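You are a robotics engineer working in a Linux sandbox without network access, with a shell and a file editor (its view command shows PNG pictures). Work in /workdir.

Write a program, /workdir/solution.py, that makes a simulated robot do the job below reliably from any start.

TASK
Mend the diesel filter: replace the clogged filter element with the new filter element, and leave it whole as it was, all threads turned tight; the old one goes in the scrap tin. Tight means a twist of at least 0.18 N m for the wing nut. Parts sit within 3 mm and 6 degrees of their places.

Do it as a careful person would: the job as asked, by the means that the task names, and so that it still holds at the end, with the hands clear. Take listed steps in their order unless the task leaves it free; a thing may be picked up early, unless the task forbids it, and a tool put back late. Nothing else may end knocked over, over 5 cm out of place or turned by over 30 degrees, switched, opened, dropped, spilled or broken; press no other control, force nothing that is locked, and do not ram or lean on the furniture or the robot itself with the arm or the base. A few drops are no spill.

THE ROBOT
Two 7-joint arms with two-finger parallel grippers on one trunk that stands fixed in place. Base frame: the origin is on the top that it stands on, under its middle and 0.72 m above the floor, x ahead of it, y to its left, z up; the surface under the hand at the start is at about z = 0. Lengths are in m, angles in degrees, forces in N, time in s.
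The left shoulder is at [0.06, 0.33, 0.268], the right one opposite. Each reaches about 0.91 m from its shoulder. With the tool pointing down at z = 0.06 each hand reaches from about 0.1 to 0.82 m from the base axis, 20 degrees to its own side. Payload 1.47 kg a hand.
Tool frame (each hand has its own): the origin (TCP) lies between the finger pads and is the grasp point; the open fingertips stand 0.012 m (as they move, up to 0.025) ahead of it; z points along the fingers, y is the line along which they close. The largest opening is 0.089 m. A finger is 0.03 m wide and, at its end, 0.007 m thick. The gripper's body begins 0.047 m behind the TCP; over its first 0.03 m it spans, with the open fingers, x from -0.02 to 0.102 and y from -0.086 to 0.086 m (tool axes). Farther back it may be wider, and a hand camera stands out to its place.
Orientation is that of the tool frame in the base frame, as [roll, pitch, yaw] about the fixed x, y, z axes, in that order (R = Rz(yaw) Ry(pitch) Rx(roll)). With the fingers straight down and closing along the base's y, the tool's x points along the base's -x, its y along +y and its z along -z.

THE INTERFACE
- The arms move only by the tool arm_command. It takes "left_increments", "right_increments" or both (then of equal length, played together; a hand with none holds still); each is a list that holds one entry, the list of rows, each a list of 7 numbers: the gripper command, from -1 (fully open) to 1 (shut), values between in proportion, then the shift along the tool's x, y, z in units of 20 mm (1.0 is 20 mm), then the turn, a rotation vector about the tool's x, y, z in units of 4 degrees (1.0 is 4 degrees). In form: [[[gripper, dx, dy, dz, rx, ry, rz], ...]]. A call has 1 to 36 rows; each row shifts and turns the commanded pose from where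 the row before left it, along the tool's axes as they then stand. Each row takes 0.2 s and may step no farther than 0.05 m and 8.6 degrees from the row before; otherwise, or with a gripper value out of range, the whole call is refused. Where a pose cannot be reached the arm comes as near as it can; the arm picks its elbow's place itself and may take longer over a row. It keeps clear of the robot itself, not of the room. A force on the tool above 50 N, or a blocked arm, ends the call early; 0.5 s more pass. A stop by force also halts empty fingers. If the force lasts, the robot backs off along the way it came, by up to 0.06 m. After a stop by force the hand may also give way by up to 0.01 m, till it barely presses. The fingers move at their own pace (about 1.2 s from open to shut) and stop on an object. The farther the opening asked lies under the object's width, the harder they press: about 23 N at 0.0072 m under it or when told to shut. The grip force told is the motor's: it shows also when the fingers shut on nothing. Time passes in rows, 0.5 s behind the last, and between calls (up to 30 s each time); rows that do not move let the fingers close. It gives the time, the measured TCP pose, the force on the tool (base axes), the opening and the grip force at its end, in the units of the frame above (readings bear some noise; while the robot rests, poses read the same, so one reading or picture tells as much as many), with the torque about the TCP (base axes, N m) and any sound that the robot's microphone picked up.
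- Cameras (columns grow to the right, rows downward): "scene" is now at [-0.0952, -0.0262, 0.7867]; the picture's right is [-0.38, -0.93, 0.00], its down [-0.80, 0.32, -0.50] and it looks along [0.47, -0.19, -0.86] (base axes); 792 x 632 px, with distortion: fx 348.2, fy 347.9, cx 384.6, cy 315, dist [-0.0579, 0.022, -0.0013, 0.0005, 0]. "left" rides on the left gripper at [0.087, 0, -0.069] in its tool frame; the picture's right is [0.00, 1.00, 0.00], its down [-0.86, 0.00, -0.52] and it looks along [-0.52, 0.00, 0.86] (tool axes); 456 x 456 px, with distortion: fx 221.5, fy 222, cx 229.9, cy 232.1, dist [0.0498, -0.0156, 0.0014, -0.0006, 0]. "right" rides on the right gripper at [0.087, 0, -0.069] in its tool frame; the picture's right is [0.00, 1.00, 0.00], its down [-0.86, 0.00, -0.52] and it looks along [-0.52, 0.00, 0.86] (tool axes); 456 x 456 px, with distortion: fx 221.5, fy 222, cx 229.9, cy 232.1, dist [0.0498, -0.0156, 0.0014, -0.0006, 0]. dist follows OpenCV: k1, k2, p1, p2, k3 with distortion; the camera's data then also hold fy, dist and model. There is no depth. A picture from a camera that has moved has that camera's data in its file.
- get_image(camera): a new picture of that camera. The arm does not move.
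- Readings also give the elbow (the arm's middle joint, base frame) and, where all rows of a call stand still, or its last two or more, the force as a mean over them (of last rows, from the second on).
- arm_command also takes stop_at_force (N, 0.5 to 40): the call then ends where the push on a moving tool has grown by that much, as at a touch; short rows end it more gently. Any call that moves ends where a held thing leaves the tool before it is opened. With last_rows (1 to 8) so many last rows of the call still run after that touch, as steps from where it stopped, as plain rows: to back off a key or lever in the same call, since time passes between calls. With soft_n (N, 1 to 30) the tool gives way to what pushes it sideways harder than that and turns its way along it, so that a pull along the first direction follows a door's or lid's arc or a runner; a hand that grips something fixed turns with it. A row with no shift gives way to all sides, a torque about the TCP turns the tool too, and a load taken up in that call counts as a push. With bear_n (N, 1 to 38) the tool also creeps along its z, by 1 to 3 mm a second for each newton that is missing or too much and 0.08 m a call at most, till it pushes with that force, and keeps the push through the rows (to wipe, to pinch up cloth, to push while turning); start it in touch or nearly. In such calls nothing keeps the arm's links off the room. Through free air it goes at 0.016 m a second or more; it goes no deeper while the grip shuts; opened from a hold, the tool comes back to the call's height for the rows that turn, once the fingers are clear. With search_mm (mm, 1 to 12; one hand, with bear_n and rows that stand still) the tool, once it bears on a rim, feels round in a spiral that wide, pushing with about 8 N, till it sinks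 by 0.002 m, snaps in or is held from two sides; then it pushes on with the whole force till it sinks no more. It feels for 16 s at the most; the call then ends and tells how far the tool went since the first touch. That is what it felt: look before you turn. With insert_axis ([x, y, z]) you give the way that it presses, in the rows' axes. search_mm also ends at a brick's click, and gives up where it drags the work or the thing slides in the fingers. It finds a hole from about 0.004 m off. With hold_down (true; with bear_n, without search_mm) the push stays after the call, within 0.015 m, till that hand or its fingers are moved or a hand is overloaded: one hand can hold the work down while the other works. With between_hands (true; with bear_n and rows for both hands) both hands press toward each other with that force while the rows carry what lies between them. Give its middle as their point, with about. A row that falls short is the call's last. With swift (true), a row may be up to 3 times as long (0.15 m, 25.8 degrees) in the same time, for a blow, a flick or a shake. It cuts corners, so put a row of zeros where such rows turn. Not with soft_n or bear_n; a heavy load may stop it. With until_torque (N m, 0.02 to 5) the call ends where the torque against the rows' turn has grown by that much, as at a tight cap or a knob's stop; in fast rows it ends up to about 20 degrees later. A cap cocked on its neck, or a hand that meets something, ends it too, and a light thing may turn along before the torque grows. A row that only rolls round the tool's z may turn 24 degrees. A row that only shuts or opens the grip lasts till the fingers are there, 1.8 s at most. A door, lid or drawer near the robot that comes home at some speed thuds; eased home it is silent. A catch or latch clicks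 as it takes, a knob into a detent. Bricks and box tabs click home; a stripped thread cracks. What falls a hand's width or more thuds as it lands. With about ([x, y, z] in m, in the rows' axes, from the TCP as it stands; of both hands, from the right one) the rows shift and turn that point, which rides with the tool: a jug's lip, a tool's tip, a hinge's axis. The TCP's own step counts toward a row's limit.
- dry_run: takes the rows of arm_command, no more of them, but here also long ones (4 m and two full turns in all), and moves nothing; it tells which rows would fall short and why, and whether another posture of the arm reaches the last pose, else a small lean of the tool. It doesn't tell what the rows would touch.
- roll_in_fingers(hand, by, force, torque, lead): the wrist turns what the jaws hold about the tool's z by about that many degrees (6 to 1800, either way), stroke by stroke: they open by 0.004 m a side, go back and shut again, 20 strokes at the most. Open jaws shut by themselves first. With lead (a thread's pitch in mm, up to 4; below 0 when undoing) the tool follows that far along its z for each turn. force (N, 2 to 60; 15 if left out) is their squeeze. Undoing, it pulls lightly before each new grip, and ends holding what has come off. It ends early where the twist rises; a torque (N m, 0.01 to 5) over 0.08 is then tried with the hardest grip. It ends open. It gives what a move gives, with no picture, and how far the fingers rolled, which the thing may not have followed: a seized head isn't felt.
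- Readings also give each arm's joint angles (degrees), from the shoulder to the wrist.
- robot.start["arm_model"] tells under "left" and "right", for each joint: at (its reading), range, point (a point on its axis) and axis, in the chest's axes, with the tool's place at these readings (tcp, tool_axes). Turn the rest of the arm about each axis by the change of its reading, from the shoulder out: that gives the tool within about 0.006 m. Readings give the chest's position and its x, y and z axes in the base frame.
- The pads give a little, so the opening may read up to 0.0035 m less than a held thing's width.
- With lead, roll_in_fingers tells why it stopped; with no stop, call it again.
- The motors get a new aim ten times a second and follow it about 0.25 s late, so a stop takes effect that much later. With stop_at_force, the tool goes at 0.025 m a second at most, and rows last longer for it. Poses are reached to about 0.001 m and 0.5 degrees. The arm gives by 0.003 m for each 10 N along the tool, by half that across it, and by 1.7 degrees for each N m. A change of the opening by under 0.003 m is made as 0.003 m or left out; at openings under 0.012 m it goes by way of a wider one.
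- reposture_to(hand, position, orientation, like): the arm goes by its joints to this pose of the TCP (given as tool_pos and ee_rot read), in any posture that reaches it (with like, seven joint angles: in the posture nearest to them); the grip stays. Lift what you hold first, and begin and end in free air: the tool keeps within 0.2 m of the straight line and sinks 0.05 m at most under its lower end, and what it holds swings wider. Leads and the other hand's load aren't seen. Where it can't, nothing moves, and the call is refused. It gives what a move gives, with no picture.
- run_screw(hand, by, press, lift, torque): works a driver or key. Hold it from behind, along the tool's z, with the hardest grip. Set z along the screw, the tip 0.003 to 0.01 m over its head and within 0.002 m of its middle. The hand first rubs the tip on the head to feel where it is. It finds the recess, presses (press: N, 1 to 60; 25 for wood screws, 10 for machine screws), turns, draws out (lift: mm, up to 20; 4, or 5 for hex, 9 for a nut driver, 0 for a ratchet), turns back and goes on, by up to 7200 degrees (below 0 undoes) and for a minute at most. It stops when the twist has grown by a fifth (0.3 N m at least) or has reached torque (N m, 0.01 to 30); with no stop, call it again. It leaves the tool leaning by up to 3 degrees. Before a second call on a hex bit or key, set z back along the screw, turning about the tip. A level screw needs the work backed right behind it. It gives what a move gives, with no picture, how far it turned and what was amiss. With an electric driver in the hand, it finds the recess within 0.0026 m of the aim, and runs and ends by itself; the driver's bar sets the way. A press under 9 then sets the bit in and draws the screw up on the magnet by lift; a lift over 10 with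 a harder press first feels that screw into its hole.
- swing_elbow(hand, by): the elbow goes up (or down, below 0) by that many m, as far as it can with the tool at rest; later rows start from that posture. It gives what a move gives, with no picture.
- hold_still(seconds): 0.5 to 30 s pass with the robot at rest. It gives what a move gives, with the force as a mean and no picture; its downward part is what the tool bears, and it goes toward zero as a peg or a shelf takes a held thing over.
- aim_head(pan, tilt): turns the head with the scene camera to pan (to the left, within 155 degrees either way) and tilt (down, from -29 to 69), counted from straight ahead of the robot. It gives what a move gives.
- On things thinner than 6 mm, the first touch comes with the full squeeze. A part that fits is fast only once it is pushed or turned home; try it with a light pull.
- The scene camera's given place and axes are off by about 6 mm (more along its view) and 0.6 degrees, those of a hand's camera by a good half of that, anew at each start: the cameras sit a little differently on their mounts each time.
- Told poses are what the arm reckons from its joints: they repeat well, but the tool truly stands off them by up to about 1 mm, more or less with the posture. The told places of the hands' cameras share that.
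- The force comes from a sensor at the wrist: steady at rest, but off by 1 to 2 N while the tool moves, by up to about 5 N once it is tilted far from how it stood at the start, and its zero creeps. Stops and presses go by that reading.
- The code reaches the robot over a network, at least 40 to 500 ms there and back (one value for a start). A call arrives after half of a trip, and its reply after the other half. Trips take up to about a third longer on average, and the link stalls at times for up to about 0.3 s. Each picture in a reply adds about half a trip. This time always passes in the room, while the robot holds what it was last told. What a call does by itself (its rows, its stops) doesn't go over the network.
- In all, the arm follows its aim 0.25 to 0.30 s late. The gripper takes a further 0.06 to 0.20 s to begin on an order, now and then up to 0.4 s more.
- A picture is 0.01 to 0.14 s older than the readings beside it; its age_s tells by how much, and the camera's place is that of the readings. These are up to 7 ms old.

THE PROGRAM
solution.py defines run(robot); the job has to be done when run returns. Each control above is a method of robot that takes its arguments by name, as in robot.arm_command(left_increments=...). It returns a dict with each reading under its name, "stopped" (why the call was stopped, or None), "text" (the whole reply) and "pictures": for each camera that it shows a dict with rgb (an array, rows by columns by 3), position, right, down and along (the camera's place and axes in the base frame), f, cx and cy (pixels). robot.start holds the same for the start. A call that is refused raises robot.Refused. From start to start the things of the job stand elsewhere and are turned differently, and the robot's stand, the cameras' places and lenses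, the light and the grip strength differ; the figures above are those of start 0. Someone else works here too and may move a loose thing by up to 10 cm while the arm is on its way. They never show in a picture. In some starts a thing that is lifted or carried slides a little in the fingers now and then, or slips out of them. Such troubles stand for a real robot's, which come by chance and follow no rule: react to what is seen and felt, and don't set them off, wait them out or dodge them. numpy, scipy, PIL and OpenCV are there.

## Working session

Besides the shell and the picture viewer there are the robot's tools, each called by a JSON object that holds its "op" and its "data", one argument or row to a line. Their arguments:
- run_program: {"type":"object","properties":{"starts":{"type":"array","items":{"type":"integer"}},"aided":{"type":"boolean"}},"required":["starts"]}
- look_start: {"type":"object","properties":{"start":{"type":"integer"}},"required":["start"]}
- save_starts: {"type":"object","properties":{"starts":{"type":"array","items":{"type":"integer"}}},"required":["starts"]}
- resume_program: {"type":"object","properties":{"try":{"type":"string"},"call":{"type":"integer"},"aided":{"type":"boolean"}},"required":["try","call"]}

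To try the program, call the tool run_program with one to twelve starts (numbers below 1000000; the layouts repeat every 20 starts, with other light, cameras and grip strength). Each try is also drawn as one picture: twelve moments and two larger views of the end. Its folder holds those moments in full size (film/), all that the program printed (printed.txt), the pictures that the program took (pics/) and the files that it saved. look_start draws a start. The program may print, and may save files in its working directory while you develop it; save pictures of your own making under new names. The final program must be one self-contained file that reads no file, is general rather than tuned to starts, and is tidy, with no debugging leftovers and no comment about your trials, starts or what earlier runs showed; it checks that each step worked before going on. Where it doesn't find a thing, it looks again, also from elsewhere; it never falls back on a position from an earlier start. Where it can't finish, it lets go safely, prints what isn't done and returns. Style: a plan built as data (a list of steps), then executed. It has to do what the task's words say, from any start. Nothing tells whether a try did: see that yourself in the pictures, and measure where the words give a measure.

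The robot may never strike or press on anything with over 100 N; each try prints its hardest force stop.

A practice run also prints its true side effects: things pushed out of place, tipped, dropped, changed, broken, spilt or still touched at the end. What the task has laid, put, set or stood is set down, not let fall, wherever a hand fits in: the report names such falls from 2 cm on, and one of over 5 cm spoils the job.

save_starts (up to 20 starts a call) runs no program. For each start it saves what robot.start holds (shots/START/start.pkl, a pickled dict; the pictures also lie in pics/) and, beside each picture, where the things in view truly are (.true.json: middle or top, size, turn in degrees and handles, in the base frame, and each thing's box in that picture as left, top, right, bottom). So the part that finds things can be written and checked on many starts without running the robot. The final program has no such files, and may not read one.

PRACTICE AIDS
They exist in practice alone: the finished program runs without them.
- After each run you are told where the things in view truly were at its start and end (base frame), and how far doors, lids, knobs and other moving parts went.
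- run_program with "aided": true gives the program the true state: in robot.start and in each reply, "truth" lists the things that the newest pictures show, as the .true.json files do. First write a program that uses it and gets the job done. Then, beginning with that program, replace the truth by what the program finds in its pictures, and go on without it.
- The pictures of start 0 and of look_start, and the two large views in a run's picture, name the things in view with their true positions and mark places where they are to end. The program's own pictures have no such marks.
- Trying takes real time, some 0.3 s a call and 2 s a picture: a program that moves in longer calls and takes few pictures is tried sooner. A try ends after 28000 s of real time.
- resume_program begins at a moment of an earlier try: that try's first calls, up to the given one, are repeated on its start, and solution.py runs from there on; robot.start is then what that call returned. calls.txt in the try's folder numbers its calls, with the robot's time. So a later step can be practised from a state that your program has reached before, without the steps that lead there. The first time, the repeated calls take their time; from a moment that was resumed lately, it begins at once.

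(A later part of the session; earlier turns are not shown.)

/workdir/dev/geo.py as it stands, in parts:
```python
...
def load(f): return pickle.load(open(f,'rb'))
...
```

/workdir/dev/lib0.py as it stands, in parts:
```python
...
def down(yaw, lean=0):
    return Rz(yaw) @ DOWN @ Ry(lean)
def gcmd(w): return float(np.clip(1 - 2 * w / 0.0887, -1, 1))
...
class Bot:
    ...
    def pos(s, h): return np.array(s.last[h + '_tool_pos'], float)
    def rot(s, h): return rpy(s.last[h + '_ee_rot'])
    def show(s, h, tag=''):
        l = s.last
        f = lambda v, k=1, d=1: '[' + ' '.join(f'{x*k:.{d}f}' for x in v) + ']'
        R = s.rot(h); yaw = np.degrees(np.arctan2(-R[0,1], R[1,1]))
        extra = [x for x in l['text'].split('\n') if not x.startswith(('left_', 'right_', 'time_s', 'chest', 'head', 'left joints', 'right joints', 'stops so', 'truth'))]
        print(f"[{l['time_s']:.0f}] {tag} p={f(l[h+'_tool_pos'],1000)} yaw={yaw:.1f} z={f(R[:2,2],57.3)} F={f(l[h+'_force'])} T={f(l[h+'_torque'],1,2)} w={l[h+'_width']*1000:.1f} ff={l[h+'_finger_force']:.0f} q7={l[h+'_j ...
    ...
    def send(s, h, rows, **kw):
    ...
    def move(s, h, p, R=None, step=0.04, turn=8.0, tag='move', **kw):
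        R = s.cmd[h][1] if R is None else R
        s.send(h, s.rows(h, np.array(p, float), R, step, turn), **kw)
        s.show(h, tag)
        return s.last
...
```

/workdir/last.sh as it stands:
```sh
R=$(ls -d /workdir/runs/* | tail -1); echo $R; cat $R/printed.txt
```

View /workdir/runs/010_start1/film.png

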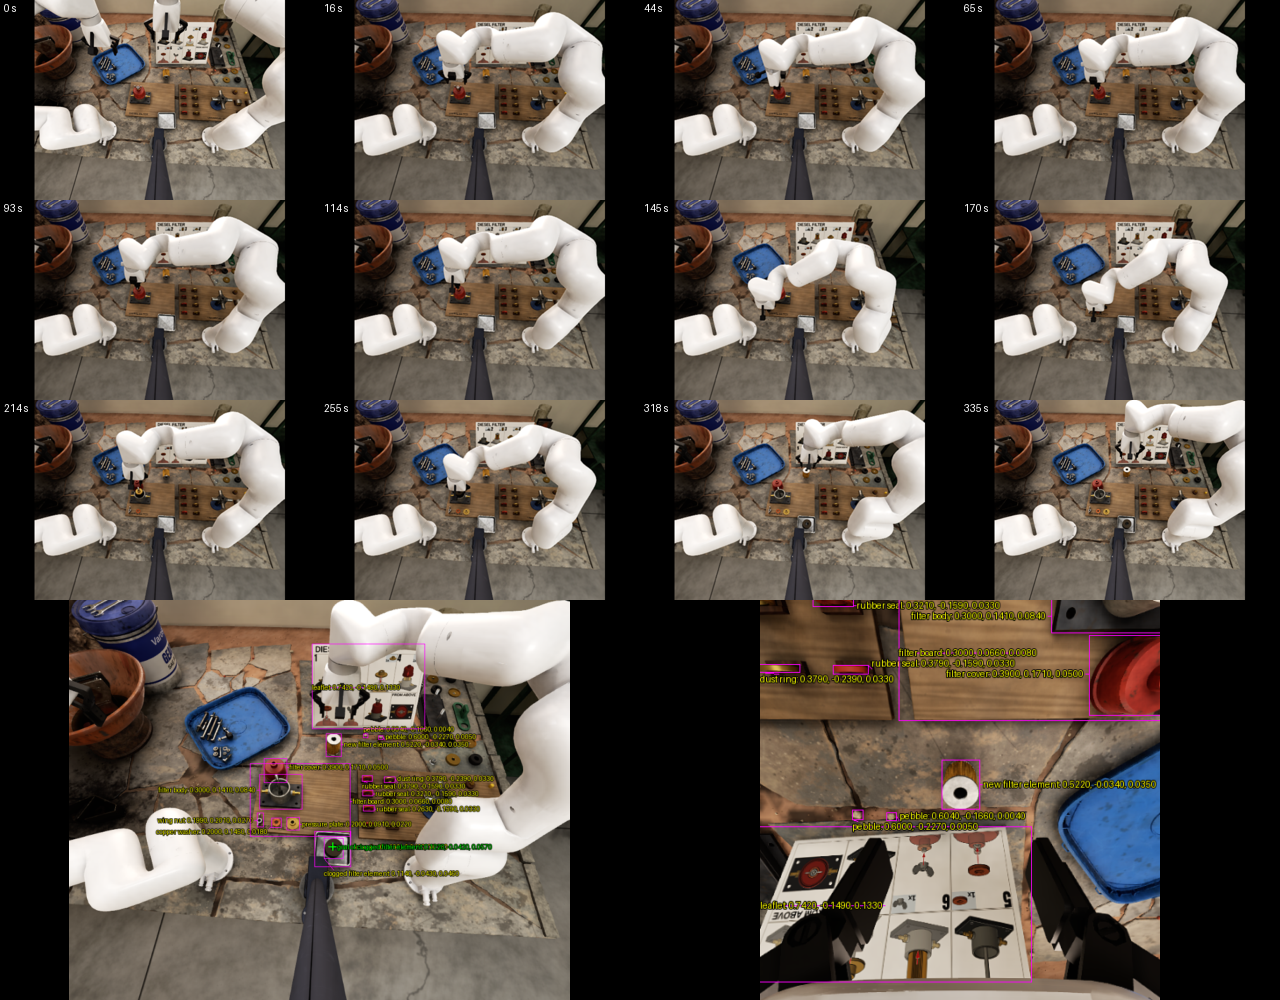

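```bash
cd /workdir; grep -v " T " runs/009_start0/printed.txt | head -24 | cut -c1-140; grep "old\|tin" runs/010_start1/printed.txt | cut -c1-100; python3 - <<'E'
import pickle,glob
for f in sorted(glob.glob('/workdir/runs/010_start1/*.pk'))[33:44]:
    d=pickle.load(open(f,'rb')); t=d['all']['scrap tin']; print(f[-20:], d['rep']['time_s'], d['rep']['right_tool_pos'], t['centre'],t['yaw'],t['tilt'], any(x['name']=='scrap tin' for x in d['truth']))
E
```

```text
[393] jaw 0.06 p=[300.2 -9.1 190.3] yaw=-179.6 z=[-0.2 0.2] F=[0.3 -0.5 0.0] T=[0.09 0.04 0.01] w=60.5 ff=0 q7=49 
[396] roll -180 p=[300.3 -8.7 189.9] yaw=0.1 z=[0.1 -0.1] F=[0.1 -0.2 0.2] T=[0.04 0.01 0.01] w=60.5 ff=0 q7=-128 
[397] jaw 0 p=[300.3 -9.0 189.8] yaw=0.3 z=[0.1 -0.1] F=[0.0 -1.8 0.2] T=[0.06 0.00 0.01] w=4.0 ff=21 q7=-128 
[402] roll 180 p=[300.0 -9.2 189.1] yaw=-179.7 z=[-0.2 0.1] F=[1.0 0.4 0.2] T=[0.11 -0.01 0.00] w=4.0 ff=22 q7=49 
[405] jaw 0.06 p=[300.3 -8.8 189.9] yaw=-179.8 z=[-0.1 -0.0] F=[0.0 -0.5 0.3] T=[0.08 -0.01 0.02] w=59.9 ff=0 q7=50 
[407] roll -180 p=[300.2 -9.3 189.7] yaw=0.1 z=[-0.0 0.1] F=[-0.1 -0.5 0.2] T=[0.08 -0.01 0.01] w=59.9 ff=0 q7=-128 
[409] jaw 0 p=[300.2 -9.2 189.6] yaw=0.1 z=[-0.0 0.2] F=[-0.2 -0.1 0.1] T=[0.08 -0.02 0.00] w=4.0 ff=21 q7=-128 
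[414] roll 180 p=[299.9 -9.1 188.8] yaw=-179.9 z=[-0.1 0.1] F=[0.9 0.6 -2.4] T=[0.10 -0.01 0.01] w=4.0 ff=21 q7=49 
[416] jaw 0.06 p=[300.2 -8.8 190.3] yaw=-179.9 z=[0.0 -0.0] F=[0.2 -0.5 0.1] T=[0.09 0.02 0.01] w=59.9 ff=0 q7=49 
[418] roll -180 p=[300.7 -9.0 190.3] yaw=0.4 z=[-0.0 0.2] F=[0.1 -0.5 0.1] T=[0.09 0.01 0.02] w=59.9 ff=0 q7=-129 
[420] jaw 0 p=[300.9 -9.2 190.0] yaw=0.4 z=[-0.0 0.2] F=[0.2 -0.4 0.2] T=[0.08 0.02 0.02] w=4.0 ff=21 q7=-129 
[424] roll 180 p=[299.3 -8.9 189.2] yaw=-179.7 z=[-0.3 -0.1] F=[-2.6 0.4 0.0] T=[0.12 -0.10 0.01] w=4.0 ff=21 q7=49 
[426] jaw 0.06 p=[299.9 -8.8 189.7] yaw=-179.9 z=[-0.2 -0.0] F=[-0.1 -0.6 0.1] T=[0.11 0.00 0.00] w=60.5 ff=0 q7=49 
[428] roll -180 p=[300.3 -8.8 190.1] yaw=0.4 z=[0.0 -0.1] F=[-0.1 -0.3 -0.2] T=[0.05 0.00 0.01] w=60.5 ff=0 q7=-128 
[430] jaw 0 p=[300.7 -9.0 189.8] yaw=0.1 z=[0.0 -0.1] F=[-0.1 -1.0 0.1] T=[0.09 -0.02 0.00] w=4.0 ff=21 q7=-128 
[435] roll 180 p=[299.7 -9.2 189.3] yaw=-180.0 z=[-0.3 -0.0] F=[-2.8 0.7 0.1] T=[0.06 -0.04 0.03] w=4.0 ff=21 q7=50 
[437] jaw 0.06 p=[300.7 -8.9 190.5] yaw=180.0 z=[0.1 -0.0] F=[-0.2 -0.3 -0.1] T=[0.06 -0.04 0.01] w=60.5 ff=0 q7=50 
[439] roll -180 p=[300.5 -9.1 190.3] yaw=0.3 z=[-0.1 -0.1] F=[0.0 -0.3 0.0] T=[0.06 0.00 0.01] w=60.5 ff=0 q7=-128 
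[441] jaw 0 p=[300.5 -9.1 190.3] yaw=0.3 z=[-0.1 -0.0] F=[-0.1 0.3 -0.1] T=[0.09 0.00 0.01] w=4.0 ff=21 q7=-128 
[445] roll 180 p=[299.7 -9.2 189.4] yaw=-179.9 z=[-0.2 0.1] F=[-2.5 0.5 0.0] T=[0.09 -0.02 0.03] w=4.0 ff=21 q7=49 
[447] jaw 0.06 p=[300.2 -8.7 190.4] yaw=180.0 z=[-0.2 0.0] F=[0.1 -0.3 0.0] T=[0.06 0.02 0.01] w=59.6 ff=0 q7=49 
[449] roll -180 p=[300.5 -8.8 190.0] yaw=0.5 z=[0.1 0.0] F=[-0.1 -0.5 -0.2] T=[0.09 -0.03 0.00] w=59.6 ff=0 q7=-128 
[451] jaw 0 p=[300.2 -9.1 189.9] yaw=0.4 z=[0.1 -0.1] F=[-0.1 -0.7 -0.1] T=[0.09 -0.02 0.04] w=4.0 ff=21 q7=-128 
[456] roll 180 p=[300.1 -9.0 189.3] yaw=-179.8 z=[-0.2 0.2] F=[0.8 0.5 0.0] T=[0.12 -0.03 -0.01] w=4.0 ff=21 q7=49 
   inhand old grip t=254 [-0.4 -0.1 40. ] tilt 0 w 0.0519
   inhand old lifted t=257 [-0.4  0.2 39.8] tilt 0 w 0.0519
   inhand old low t=265 [-1.8 -0.5 39.5] tilt 0 w 0.0519
0_start1/033_look.pk 237.0 [0.2998, 0.1414, 0.2195] [0.12, -0.042, 0.025] 90.0 9 True
10_start1/034_tin.pk 241.0 [0.1199, -0.0419, 0.2202] [0.12, -0.042, 0.025] 90.0 9 True
rt1/035_old_hover.pk 249.3 [0.2997, 0.1414, 0.1445] [0.12, -0.042, 0.025] 90.0 9 True
t1/036_old_around.pk 251.6 [0.2993, 0.1409, 0.1094] [0.12, -0.042, 0.025] 90.0 9 True
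art1/037_old_grip.pk 254.5 [0.2996, 0.1411, 0.11] [0.119, -0.042, 0.025] 90.0 9 True
t1/038_old_lifted.pk 257.4 [0.2996, 0.1408, 0.2398] [0.119, -0.042, 0.025] 90.0 9 True
10_start1/039_tin.pk 261.3 [0.1185, -0.0423, 0.2394] [0.119, -0.042, 0.025] 90.0 9 True
tart1/040_old_low.pk 265.0 [0.1185, -0.0421, 0.1075] [0.119, -0.042, 0.025] 90.0 9 True
tart1/041_old_put.pk 271.7 [0.1182, -0.0419, 0.1355] [0.119, -0.042, 0.025] 90.0 9 True
art1/042_new_look.pk 277.6 [0.5136, -0.0308, 0.1996] [0.119, -0.042, 0.025] 90.0 9 True
_start1/043_lying.pk 284.8 [0.5141, -0.0312, 0.1993] [0.119, -0.042, 0.025] 90.0 9 True
```

```bash
cd /workdir; cat > dev/e9.py <<'E'
def run(robot):
    b = Bot(robot); h = 'right'
    b.move(h, [0.35, -0.2, 0.35], down(-30))
    def t(row, n=36):
        p, R = b.pos(h), b.rot(h)
        b.send(h, [[-1] + row] * n)
        b.send(h, [[-1, 0, 0, 0.2, 0, 0, 0], [-1, 0, 0, -0.2, 0, 0, 0]])
        print(row, 'want mm', np.round(np.array(row[:3]) * 20 * n, 2), 'deg', np.round(np.array(row[3:]) * 4 * n, 2), 'got tool', np.round(R.T @ (b.pos(h) - p) * 1000, 2), 'base', np.round((b.pos(h) - p) * 1000, 2), np.round(Rot.from_matrix(R.T @ b.rot(h)).as_rotvec(degrees=True), 2))
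    t([0, 0, 0, 0, 0, 0], 1)
    t([0.002, 0, 0, 0, 0, 0]); t([0.0035, 0, 0, 0, 0, 0]); t([0.0075, 0, 0, 0, 0, 0]); t([0, 0, 0.0035, 0, 0, 0])
    t([0, 0, 0, 0, 0, 0.01]); t([0, 0, 0, 0, 0, 0.035]); t([0, 0, 0, 0.01, 0, 0]); t([0, 0, 0, -0.035, 0, 0])
    for k in range(3):
        t0 = b.last['time_s']
        b.send(h, [[gcmd(0.056), 0, 0, 0, 0, 0, 0]] + [[gcmd(0.056), 0, 0, 0, 0, 0, 5.625]] * 8 + [[1, 0, 0, 0, 0, 0, 0]] + [[1, 0, 0, 0, 0, 0, -5.625]] * 8); b.show(h); print(b.last['time_s'] - t0)
    print(robot.dry_run(right_increments=[[[1, -30, 0, 0, 0, 0, 0]]]))
    print(robot.dry_run(right_increments=[[[1, -3, 0, 0, 0, 0, 20]]]))
    print(robot.dry_run(right_increments=[[[1, -3, 0, 0, 0, 0, -40]]]))
E
cat dev/lib0.py dev/e9.py > solution.py
```

```text
(no output)
```

{"op": "run_program", "data": {
  "starts": [0],
  "aided": true
}}

```text
start 0: the program ran to its end; ended at 93 s after 25 calls; force stops 0; side effects: none; picture: runs/011_start0/film.png
truly, at the start (base frame, m): new filter element middle [0.406, -0.204, 0.05], turned 57.0 degrees; filter cover middle [0.3, -0.009, 0.106], turned -90.0 degrees; copper washer middle [0.3, -0.009, 0.143], turned -90.0 degrees; wing nut middle [0.3, -0.009, 0.157], turned -90.0 degrees; scrap tin middle [0.24, -0.184, 0.033], turned -90.0 degrees; rubber seal middle [0.321, -0.309, 0.033], turned -90.0 degrees; rubber seal middle [0.379, -0.309, 0.033], turned -90.0 degrees; rubber seal middle [0.263, -0.309, 0.033], turned -90.0 degrees; rubber seal middle [0.205, -0.309, 0.033], turned -90.0 degrees; dust ring middle [0.321, -0.389, 0.033], turned -90.0 degrees; dust ring middle [0.379, -0.389, 0.033], turned -90.0 degrees; dust ring middle [0.263, -0.389, 0.033], turned -90.0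 degrees; filter body middle [0.3, -0.009, 0.084], turned -90.0 degrees; filter board middle [0.3, -0.084, 0.008], turned -90.0 degrees; dust ring middle [0.205, -0.389, 0.033], turned -90.0 degrees; thick short bolt middle [0.452, 0.219, 0.011], turned 67.0 degrees
truly, at the end (base frame, m): new filter element middle [0.406, -0.204, 0.05], turned 57.0 degrees; filter cover middle [0.3, -0.009, 0.106], turned -90.0 degrees; copper washer middle [0.3, -0.009, 0.143], turned -90.0 degrees; wing nut middle [0.3, -0.009, 0.157], turned -90.0 degrees; scrap tin middle [0.24, -0.184, 0.033], turned -90.0 degrees; rubber seal middle [0.321, -0.309, 0.033], turned -90.0 degrees; rubber seal middle [0.379, -0.309, 0.033], turned -90.0 degrees; rubber seal middle [0.263, -0.309, 0.033], turned -90.0 degrees; filter board middle [0.3, -0.084, 0.008], turned -90.0 degrees; rubber seal middle [0.205, -0.309, 0.033], turned -90.0 degrees; dust ring middle [0.321, -0.389, 0.033], turned -90.0 degrees; filter body middle [0.3, -0.009, 0.084], turned -90.0 degrees; dust ring middle [0.379, -0.389, 0.033], turned -90.0 degrees; dust ring middle [0.263, -0.389, 0.033], turned -90.0 degrees; dust ring middle [0.205, -0.389, 0.033], turned -90.0 degrees; lorry joint cross middle [0.28, -0.536, 0.094], turned -90.0 degrees
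'right hand would fall short': "row 1 (row 1: the arm would meet the robot's body; short by 0.011 m and 29.0 degrees; another posture of the arm reaches the last pose)", 'truth': [{'name': 'new filter element', 'centre': [0.406, -0.204, 0.05], 'size': [0.052, 0.052, 0.07], 'yaw': 57.0, 'tilt': 0, 'foot_top_z': [0.015, 0.085]}, {'name': 'filter cover', 'centre': [0.3, -0.009, 0.106], 'size': [0.08, 0.08, 0.069], 'yaw': -90.0, 'tilt': 0, 'foot_top_z': [0.071, 0.14]}, {'name': 'copper washer', 'centre': [0.3, -0.009, 0.143], 'size': [0.03, 0.029, 0.005], 'yaw': -90.0, 'tilt': 0, 'foot_top_z': [0.14, 0.145]}, {'name': 'wing nut', 'centre': [0.3, -0.009, 0.157], 'size': [0.049, 0.021, 0.024], 'yaw': -90.0, 'tilt': 0, 'foot_top_z': [0.145, 0.169]}, {'name': 'scrap tin', 'centre': [0.24, -0.184, 0.033], 'size': [0.11, 0.1, 0.035], 'yaw': -90.0, 'tilt': 0, 'foot_top_z': [0.015, 0.05]}, {'name': 'rubber seal', 'centre': [0.321, -0.309, 0.033], 'size': [0.035, 0.035, 0.006], 'yaw': -90.0, 'tilt': 90, 'foot_top_z': [0.014, 0.051]}, {'name': 'rubber seal', 'centre': [0.379, -0.309, 0.033], 'size': [0.035, 0.035, 0.006], 'yaw': -90.0, 'tilt': 90, 'foot_top_z': [0.014, 0.051]}, {'name': 'rubber seal', 'centre': [0.263, -0.309, 0.033], 'size': [0.035, 0.035, 0.006], 'yaw': -90.0, 'tilt': 90, 'foot_top_z': [0.014, 0.051]}, {'name': 'filter board', 'centre': [0.3, -0.084, 0.008], 'size': [0.328, 0.27, 0.015], 'yaw': -90.0, 'tilt': 0, 'foot_top_z': [0.0, 0.015]}, {'name': 'rubber seal', 'centre': [0.205, -0.309, 0.033], 'size': [0.035, 0.035, 0.006], 'yaw': -90.0, 'tilt': 90, 'foot_top_z': [0.014, 0.051]}, {'name': 'dust ring', 'centre': [0.321, -0.389, 0.033], 'size': [0.036, 0.036, 0.005], 'yaw': -90.0, 'tilt': 90, 'foot_top_z': [0.014, 0.052]}, {'name': 'filter body', 'centre': [0.3, -0.009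, 0.084], 'size': [0.14, 0.09, 0.138], 'yaw': -90.0, 'tilt': 0, 'foot_top_z': [0.015, 0.153]}, {'name': 'dust ring', 'centre': [0.379, -0.389, 0.033], 'size': [0.036, 0.036, 0.005], 'yaw': -90.0, 'tilt': 90, 'foot_top_z': [0.014, 0.052]}, {'name': 'dust ring', 'centre': [0.263, -0.389, 0.033], 'size': [0.036, 0.036, 0.005], 'yaw': -90.0, 'tilt': 90, 'foot_top_z': [0.014, 0.052]}, {'name': 'dust ring', 'centre': [0.205, -0.389, 0.033], 'size': [0.036, 0.036, 0.005], 'yaw': -90.0, 'tilt': 90, 'foot_top_z': [0.014, 0.052]}, {'name': 'lorry joint cross', 'centre': [0.28, -0.536, 0.094], 'size': [0.128, 0.128, 0.034], 'yaw': -90.0, 'tilt': 0, 'foot_top_z': [0.077, 0.111]}], 'pictures': {}}
```

```bash
cd /workdir; ./last.sh | head -8 | cut -c1-200
```

```text
/workdir/runs/011_start0
[2] move p=[350.4 -199.9 350.0] yaw=-30.0 z=[-0.4 -0.0] F=[0.3 0.2 0.1] T=[-0.02 0.04 0.01] w=88.7 ff=0 q7=-112 
[0, 0, 0, 0, 0, 0] want mm [0 0 0] deg [0 0 0] got tool [ 0.16 -0.32  0.2 ] base [-0.3 -0.2 -0.2] [-0.1 -0.1 -0.2]
[0.002, 0, 0, 0, 0, 0] want mm [1.44 0.   0.  ] deg [0 0 0] got tool [ 0.22 -0.01  0.2 ] base [-0.2  0.1 -0.2] [0. 0. 0.]
[0.0035, 0, 0, 0, 0, 0] want mm [2.52 0.   0.  ] deg [0 0 0] got tool [ 2.94  0.5  -0.69] base [-2.3  1.9  0.7] [0. 0. 0.]
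[0.0075, 0, 0, 0, 0, 0] want mm [5.4 0.  0. ] deg [0 0 0] got tool [ 4.13 -0.64  0.22] base [-3.9  1.5 -0.2] [0. 0. 0.]
[0, 0, 0.0035, 0, 0, 0] want mm [0.   0.   2.52] deg [0 0 0] got tool [-0.1   0.06  4.1 ] base [ 0.1  0.  -4.1] [0. 0. 0.]
[0, 0, 0, 0, 0, 0.01] want mm [0 0 0] deg [0.   0.   1.44] got tool [ 0.19  0.12 -0.6 ] base [-0.1  0.2  0.6] [-0.01  0.    1.5 ]
```

```bash
cd /workdir; ls; echo; cat dev/lib0.py; echo ------; cat dev/e8.py
```

```text
dev
last.sh
mont.py
pics
runs
shots
solution.py
start0
summ.py

import numpy as np, cv2, pickle, os
from scipy.spatial.transform import Rotation as Rot

def rpy(a): return Rot.from_euler('xyz', a, degrees=True).as_matrix()
def Rz(a): return Rot.from_euler('z', a, degrees=True).as_matrix()
def Ry(a): return Rot.from_euler('y', a, degrees=True).as_matrix()
def Rx(a): return Rot.from_euler('x', a, degrees=True).as_matrix()
DOWN = np.diag([-1., 1., -1.])
CAMP = np.array([0.087, 0, -0.069])
def down(yaw, lean=0):
    return Rz(yaw) @ DOWN @ Ry(lean)
def gcmd(w): return float(np.clip(1 - 2 * w / 0.0887, -1, 1))
def tip(w): return float(np.interp(w, [0,.01,.02,.03,.04,.05,.06,.075,.089], [.0245,.0253,.0253,.0248,.024,.0228,.021,.0172,.012]))

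class Bot:
    def __init__(s, robot):
        s.r = robot; s.last = robot.start; s.grip = {'left': -1., 'right': -1.}; s.n = 0; s.cmd = {}
        for h in s.grip:
            s.grip[h] = 1. if s.last[h + '_finger_force'] > 5 else gcmd(s.last[h + '_width'])
            s.sync(h)
        s.truth = {}
        s.note(robot.start)
    def sync(s, h): s.cmd[h] = (s.pos(h), s.rot(h))
    def note(s, rep):
        for t in rep.get('truth') or []:
            s.truth[t['name']] = t
        if 'left_tool_pos' in rep: s.last = rep
        return rep
    def tr(s, *keys):
        for n, t in s.truth.items():
            if any(k in n for k in keys): print('   T', n, t['centre'], t['size'], 'yaw', t['yaw'], 'tilt', t['tilt'], t['foot_top_z'], {k: v for k, v in t.items() if k not in ('name','centre','size','yaw','tilt','foot_top_z','box')})
    def pos(s, h): return np.array(s.last[h + '_tool_pos'], float)
    def rot(s, h): return rpy(s.last[h + '_ee_rot'])
    def show(s, h, tag=''):
        l = s.last
        f = lambda v, k=1, d=1: '[' + ' '.join(f'{x*k:.{d}f}' for x in v) + ']'
        R = s.rot(h); yaw = np.degrees(np.arctan2(-R[0,1], R[1,1]))
        extra = [x for x in l['text'].split('\n') if not x.startswith(('left_', 'right_', 'time_s', 'chest', 'head', 'left joints', 'right joints', 'stops so', 'truth'))]
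        print(f"[{l['time_s']:.0f}] {tag} p={f(l[h+'_tool_pos'],1000)} yaw={yaw:.1f} z={f(R[:2,2],57.3)} F={f(l[h+'_force'])} T={f(l[h+'_torque'],1,2)} w={l[h+'_width']*1000:.1f} ff={l[h+'_finger_force']:.0f} q7={l[h+'_joint angles'][6]:.0f}", ' | '.join(extra)[:330])
    def rows(s, h, p, R, step=0.04, turn=8.0):
        p0, R0 = s.cmd[h]
        rv = Rot.from_matrix(R0.T @ R).as_rotvec(degrees=True)
        n = int(max(1, np.ceil(np.linalg.norm(p - p0) / step - 1e-6), np.ceil(np.linalg.norm(rv) / turn - 1e-6)))
        out = []
        for i in range(n):
            Ri = R0 @ Rot.from_rotvec(rv * i / n, degrees=True).as_matrix()
            out.append([s.grip[h]] + list(Ri.T @ (p - p0) / n / 0.02) + list(rv / n / 4))
        return [[float(x) for x in r] for r in out]
    def send(s, h, rows, **kw):
        for i in range(0, len(rows), 36):
            s.note(s.r.arm_command(**{h + '_increments': [rows[i:i + 36]]}, **kw))
            p, R = s.cmd[h]; p0, R0 = p, R
            for r in rows[i:i + 36]:
                p = p + R @ np.array(r[1:4]) * 0.02; R = R @ Rot.from_rotvec(np.array(r[4:7]) * 4, degrees=True).as_matrix()
            s.cmd[h] = (p, R)
            if s.last['stopped'] or 'bear_n' in kw or 'soft_n' in kw:
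                if "on the row's line" in s.last['text'] and np.linalg.norm(p - p0) > 1e-6:
                    d = (p - p0) / np.linalg.norm(p - p0)
                    s.cmd[h] = (p0 + d * ((s.pos(h) - p0) @ d), R0)
                else: s.sync(h)
                break
        return s.last
    def move(s, h, p, R=None, step=0.04, turn=8.0, tag='move', **kw):
        R = s.cmd[h][1] if R is None else R
        s.send(h, s.rows(h, np.array(p, float), R, step, turn), **kw)
        s.show(h, tag)
        return s.last
    def rel(s, h, d, **kw): return s.move(h, s.cmd[h][0] + np.array(d), **kw)
    def roll(s, h, by, dz=0, per=20, **kw):
        n = int(np.ceil(abs(by) / per))
        s.send(h, [[s.grip[h], 0, 0, dz / n / 0.02, 0, 0, by / n / 4]] * n, **kw); s.show(h, f'roll {by}')
    def jaw(s, h, w, n=1):
        s.grip[h] = gcmd(w)
        s.send(h, [[s.grip[h], 0, 0, 0, 0, 0, 0]] * n); s.show(h, f'jaw {w}')
    def still(s, h, t=0.5):
        s.note(s.r.hold_still(seconds=t)); s.show(h, 'still')
    def snap(s, cam, name):
        rep = s.note(s.r.get_image(camera=cam))
        pic = rep['pictures'][cam]
        cv2.imwrite(f'{name}.png', pic['rgb'][:, :, ::-1])
        pickle.dump(dict(pic=pic, truth=rep.get('truth'), rep={k: v for k, v in s.last.items() if k != 'pictures'}), open(f'{name}.pkl', 'wb'))
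        return pic
    def look(s, h, target, dist, R, name, **kw):
        along = R @ np.array([-0.5155, 0, 0.857])
        s.move(h, np.array(target) - along * dist - R @ CAMP, R, **kw)
        return s.snap(h, name)
------
Z = np.array([0, 0, 1.])
NAMES = dict(nut='wing nut', washer='copper washer', cover='filter cover', plate='pressure plate', old='clogged filter element', new='new filter element', tin='scrap tin', body='filter body')
class Stop(Exception): pass
def run(robot):
    b = Bot(robot); h = 'right'
    show = b.show
    def quiet(hh, tag=''):
        if 'limit' in b.last['text'] or 'reach' in b.last['text'] or 'left the' in b.last['text'] or 'sound' in b.last['text'] or 'hear' in b.last['text'] or (b.last['stopped'] and 'as much' not in b.last['stopped'] and 'torque' not in b.last['stopped']) or tag.isupper(): show(hh, tag)
    b.show = quiet
    cnt = [0]
    def snap(tag, cam=h):
        rep = b.note(robot.get_image(camera=cam)); pic = dict(rep['pictures'][cam])
        pic['rgb'] = cv2.imencode('.png', pic['rgb'])[1]
        pickle.dump(dict(pic=pic, truth=rep.get('truth'), all=dict(b.truth), rep={k: v for k, v in b.last.items() if k not in ('pictures', 'truth')}), open(f'{cnt[0]:03d}_{tag}.pk', 'wb')); cnt[0] += 1
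    def T(n): return b.truth[NAMES[n]]
    def C(n): return np.array(T(n)['centre'])
    def xy(n): return C(n) * [1, 1, 0]
    def inhand(n, tag):
        snap(f'{n}_{tag}')
        d = b.rot(h).T @ (C(n) - b.pos(h))
        print(f'   inhand {n} {tag} t={b.last["time_s"]:.0f}', np.round(d * 1000, 1), 'tilt', T(n)['tilt'], 'w', b.last[h + '_width'])
        if np.linalg.norm(d) > 0.06 or b.last[h + '_width'] < 0.002: 
            print('LOST', n, T(n)); snap('lost'); snap('lost_scene', 'scene'); print(T(n)); raise Stop()
        return d
    def over(p, z, yaw, step=0.04):
        y0 = b.yaw
        if abs(yaw - y0) > 150:
            b.move(h, (b.cmd[h][0] + [p[0], p[1], z]) / 2, down((yaw + y0) / 2), step=step)
        b.move(h, [p[0], p[1], z], down(yaw), step=step); b.yaw = yaw
    def up(z, step=0.02):
        p = b.cmd[h][0]; b.move(h, [p[0], p[1], z], step=step)
    b.yaw = 0
    P = dict(nut=(0.02, 0.183, 0.145), washer=(0.045, 0.1655, 0.14), cover=(0.04, 0.155, 0.071), plate=(0.035, 0.134, 0.105), old=(0.07, 0.11, 0.035), new=(0.07, 0.11, 0.035))
    def pick(n, yaw, zsafe=0.22):
        w, zg, zf = P[n]; b.jaw(h, w)
        for i in range(3):
            p = xy(n); z = T(n)['foot_top_z'][0] + zg - zf
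            if i == 0: over(p, zsafe, yaw)
            over(p, z + 0.035, yaw, step=0.03); snap(n + '_hover')
            if np.linalg.norm(xy(n) - p) < 0.002: break
            print('MOVED', n, p, xy(n), b.last['time_s']); up(zsafe)
        over(xy(n), z, yaw, step=0.01); snap(n + '_around'); 
        if np.linalg.norm(xy(n) - p) > 0.003: print('MOVED LATE', n, p, xy(n))
        b.jaw(h, 0); inhand(n, 'grip')
    def put(n, p, yaw, surf=0.015):
        w, zg, zf = P[n]; z = surf + zg - zf
        over(p, b.cmd[h][0][2], yaw, step=0.03); up(z + 0.008, 0.03); inhand(n, 'low')
        b.move(h, [p[0], p[1], z - 0.02], step=0.002, stop_at_force=2); b.jaw(h, w); up(z + 0.035); snap(n + '_put'); up(0.22, 0.04)
    def lift(n):
        w, zg, zf = P[n]; up(0.153 + 0.012 + zg - zf); inhand(n, 'lifted')
    def insert(n):
        w, zg, zf = P[n]; zt = 0.153 + zg - zf
        lift(n); over(F, zt + 0.012, 0, step=0.03); d = inhand(n, 'pre')
        for k in range(7):
            off = 0.0012 * np.array([np.cos(k * 1.047), np.sin(k * 1.047), 0]) * (k > 0)
            q = xy('body') - b.rot(h) @ (d * [1, 1, 0]) * [1, 1, 0] * (np.linalg.norm(d[:2]) > 0.0012) + off
            b.move(h, q + Z * (zt + 0.003), step=0.01)
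            b.move(h, q + Z * (zg - 0.004), step=0.004, stop_at_force=4, tag='INSERT')
            if b.pos(h)[2] < zg + 0.003 or n == 'nut': break
            up(b.pos(h)[2] + 0.003)
        else: raise Stop()
        snap(n + '_in')
        if n != 'nut': b.jaw(h, w); up(0.2); snap(n + '_done')
    try:
        b.move('left', [0.25, 0.52, 0.42], down(0))
        over([0.36, -0.03], 0.36, 0); snap('survey0')
        F = xy('body')
        over(F + [0.08, -0.1, 0], 0.3, 0); snap('survey1')
        over(F + [-0.08, -0.1, 0], 0.3, -90); snap('survey2')
        snap('scene', 'scene')
        for yaw, z in [(-90, 0.22), (-180, 0.22), (-265, 0.22), (-180, 0.28), (0, 0.28), (0, 0.22), (-90, 0.2)]:
            over(F, z, yaw); snap('cal')
        if np.linalg.norm(xy('body') - F) > 0.001: print('BODY MOVED')
        F = xy('body')
        b.jaw(h, 0.012); over(F, 0.188, -90, step=0.01)
        b.move(h, F + Z * 0.175, step=0.001, stop_at_force=2, tag='HUB'); b.rel(h, Z * 0.001); b.jaw(h, 0)
        b.roll(h, -90, dz=-0.0004); b.yaw = 0
        for k in range(12):
            b.jaw(h, 0.06); b.roll(h, 180, per=23); b.jaw(h, 0); b.roll(h, -180, per=20, dz=-0.00075)
            if k >= 7:
                b.rel(h, Z * 0.002, step=0.001); b.still(h)
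                if b.last[h + '_force'][2] > -2.5: print('free', k); break
                b.rel(h, -Z * 0.002)
        park = dict(nut=([-0.1, 0.06, 0], 0), washer=([-0.1, 0.005, 0], 0), plate=([-0.1, -0.05, 0], 0), cover=([0.092, 0.03, 0], -180))
        lift('nut'); put('nut', F + park['nut'][0], 0)
        for n in ['washer', 'cover', 'plate']:
            pick(n, 0) if n != 'plate' else (over(F, 0.22, 0), snap('look'), pick(n, 0))
            lift(n); put(n, F + park[n][0], park[n][1])
        over(F, 0.22, 0); snap('look')
        over(xy('tin'), 0.22, -90); snap('tin'); over(F, 0.22, 0)
        pick('old', 0); lift('old'); p = xy('tin'); over(p, b.cmd[h][0][2], -90); snap('tin')
        if np.linalg.norm(xy('tin') - p) > 0.002: print('MOVED tin', p, xy('tin'))
        put('old', xy('tin'), -90, surf=0.025)
        over(xy('new'), 0.2, -45); snap('new_look')
        if T('new')['tilt'] > 45:
            az = (T('new')['yaw'] - 90 + 90) % 180 - 90; c = C('new'); ax = Rz(az) @ [1, 0, 0]
            b.jaw(h, 0.08); over(c, 0.2, az - 180); snap('lying')
            if np.linalg.norm(C('new') - c) > 0.002: print('MOVED lying', c, C('new'))
            az = (T('new')['yaw'] - 90 + 90) % 180 - 90; c = C('new'); ax = Rz(az) @ [1, 0, 0]
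            R = down(az - 180, 45); g = c - ax * 0.015 - R[:, 2] * 0.008
            b.move(h, g - R[:, 2] * 0.06 + Z * 0.05, R, tag='LEAN'); b.move(h, g - R[:, 2] * 0.05); snap('lying_lean'); b.move(h, g, step=0.01, tag='AT'); b.jaw(h, 0); inhand('new', 'lying_grip')
            b.rel(h, Z * 0.07, step=0.02); R2 = down(az - 180, -45); g2 = c * [1, 1, 0] + Z * 0.05 - R2[:, 2] * 0.008
            b.move(h, g2 + Z * 0.04, R2, turn=6, tag='TURNED'); inhand('new', 'turned'); b.move(h, g2 + Z * 0.006, step=0.01)
            b.move(h, g2 - Z * 0.01, step=0.002, stop_at_force=2, tag='STOOD'); b.jaw(h, 0.08); b.rel(h, -R2[:, 2] * 0.05 + Z * 0.02, step=0.02); snap('stood'); print(T('new'))
            b.move(h, c * [1, 1, 0] + Z * 0.2, down(az - 180)); b.yaw = az - 180
        pick('new', 0); insert('new')
        for n in ['plate', 'cover', 'washer', 'nut']:
            pick(n, park[n][1]); insert(n)
        for k in range(14):
            b.roll(h, 180, dz=0.00075, per=12, until_torque=0.1)
            if b.last['stopped']: break
            b.jaw(h, 0.06); b.roll(h, -180, per=23); b.jaw(h, 0)
        for k in range(20):
            b.roll(h, 2.5, per=3); b.still(h)
            if b.last[h + '_torque'][2] > 0.26: break
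        show(h, 'tight'); b.jaw(h, 0.06); up(0.25); snap('end'); b.tr('wing', 'body')
    except Stop:
        b.jaw(h, 0.08); up(0.3); snap('end'); snap('end', 'scene')
```

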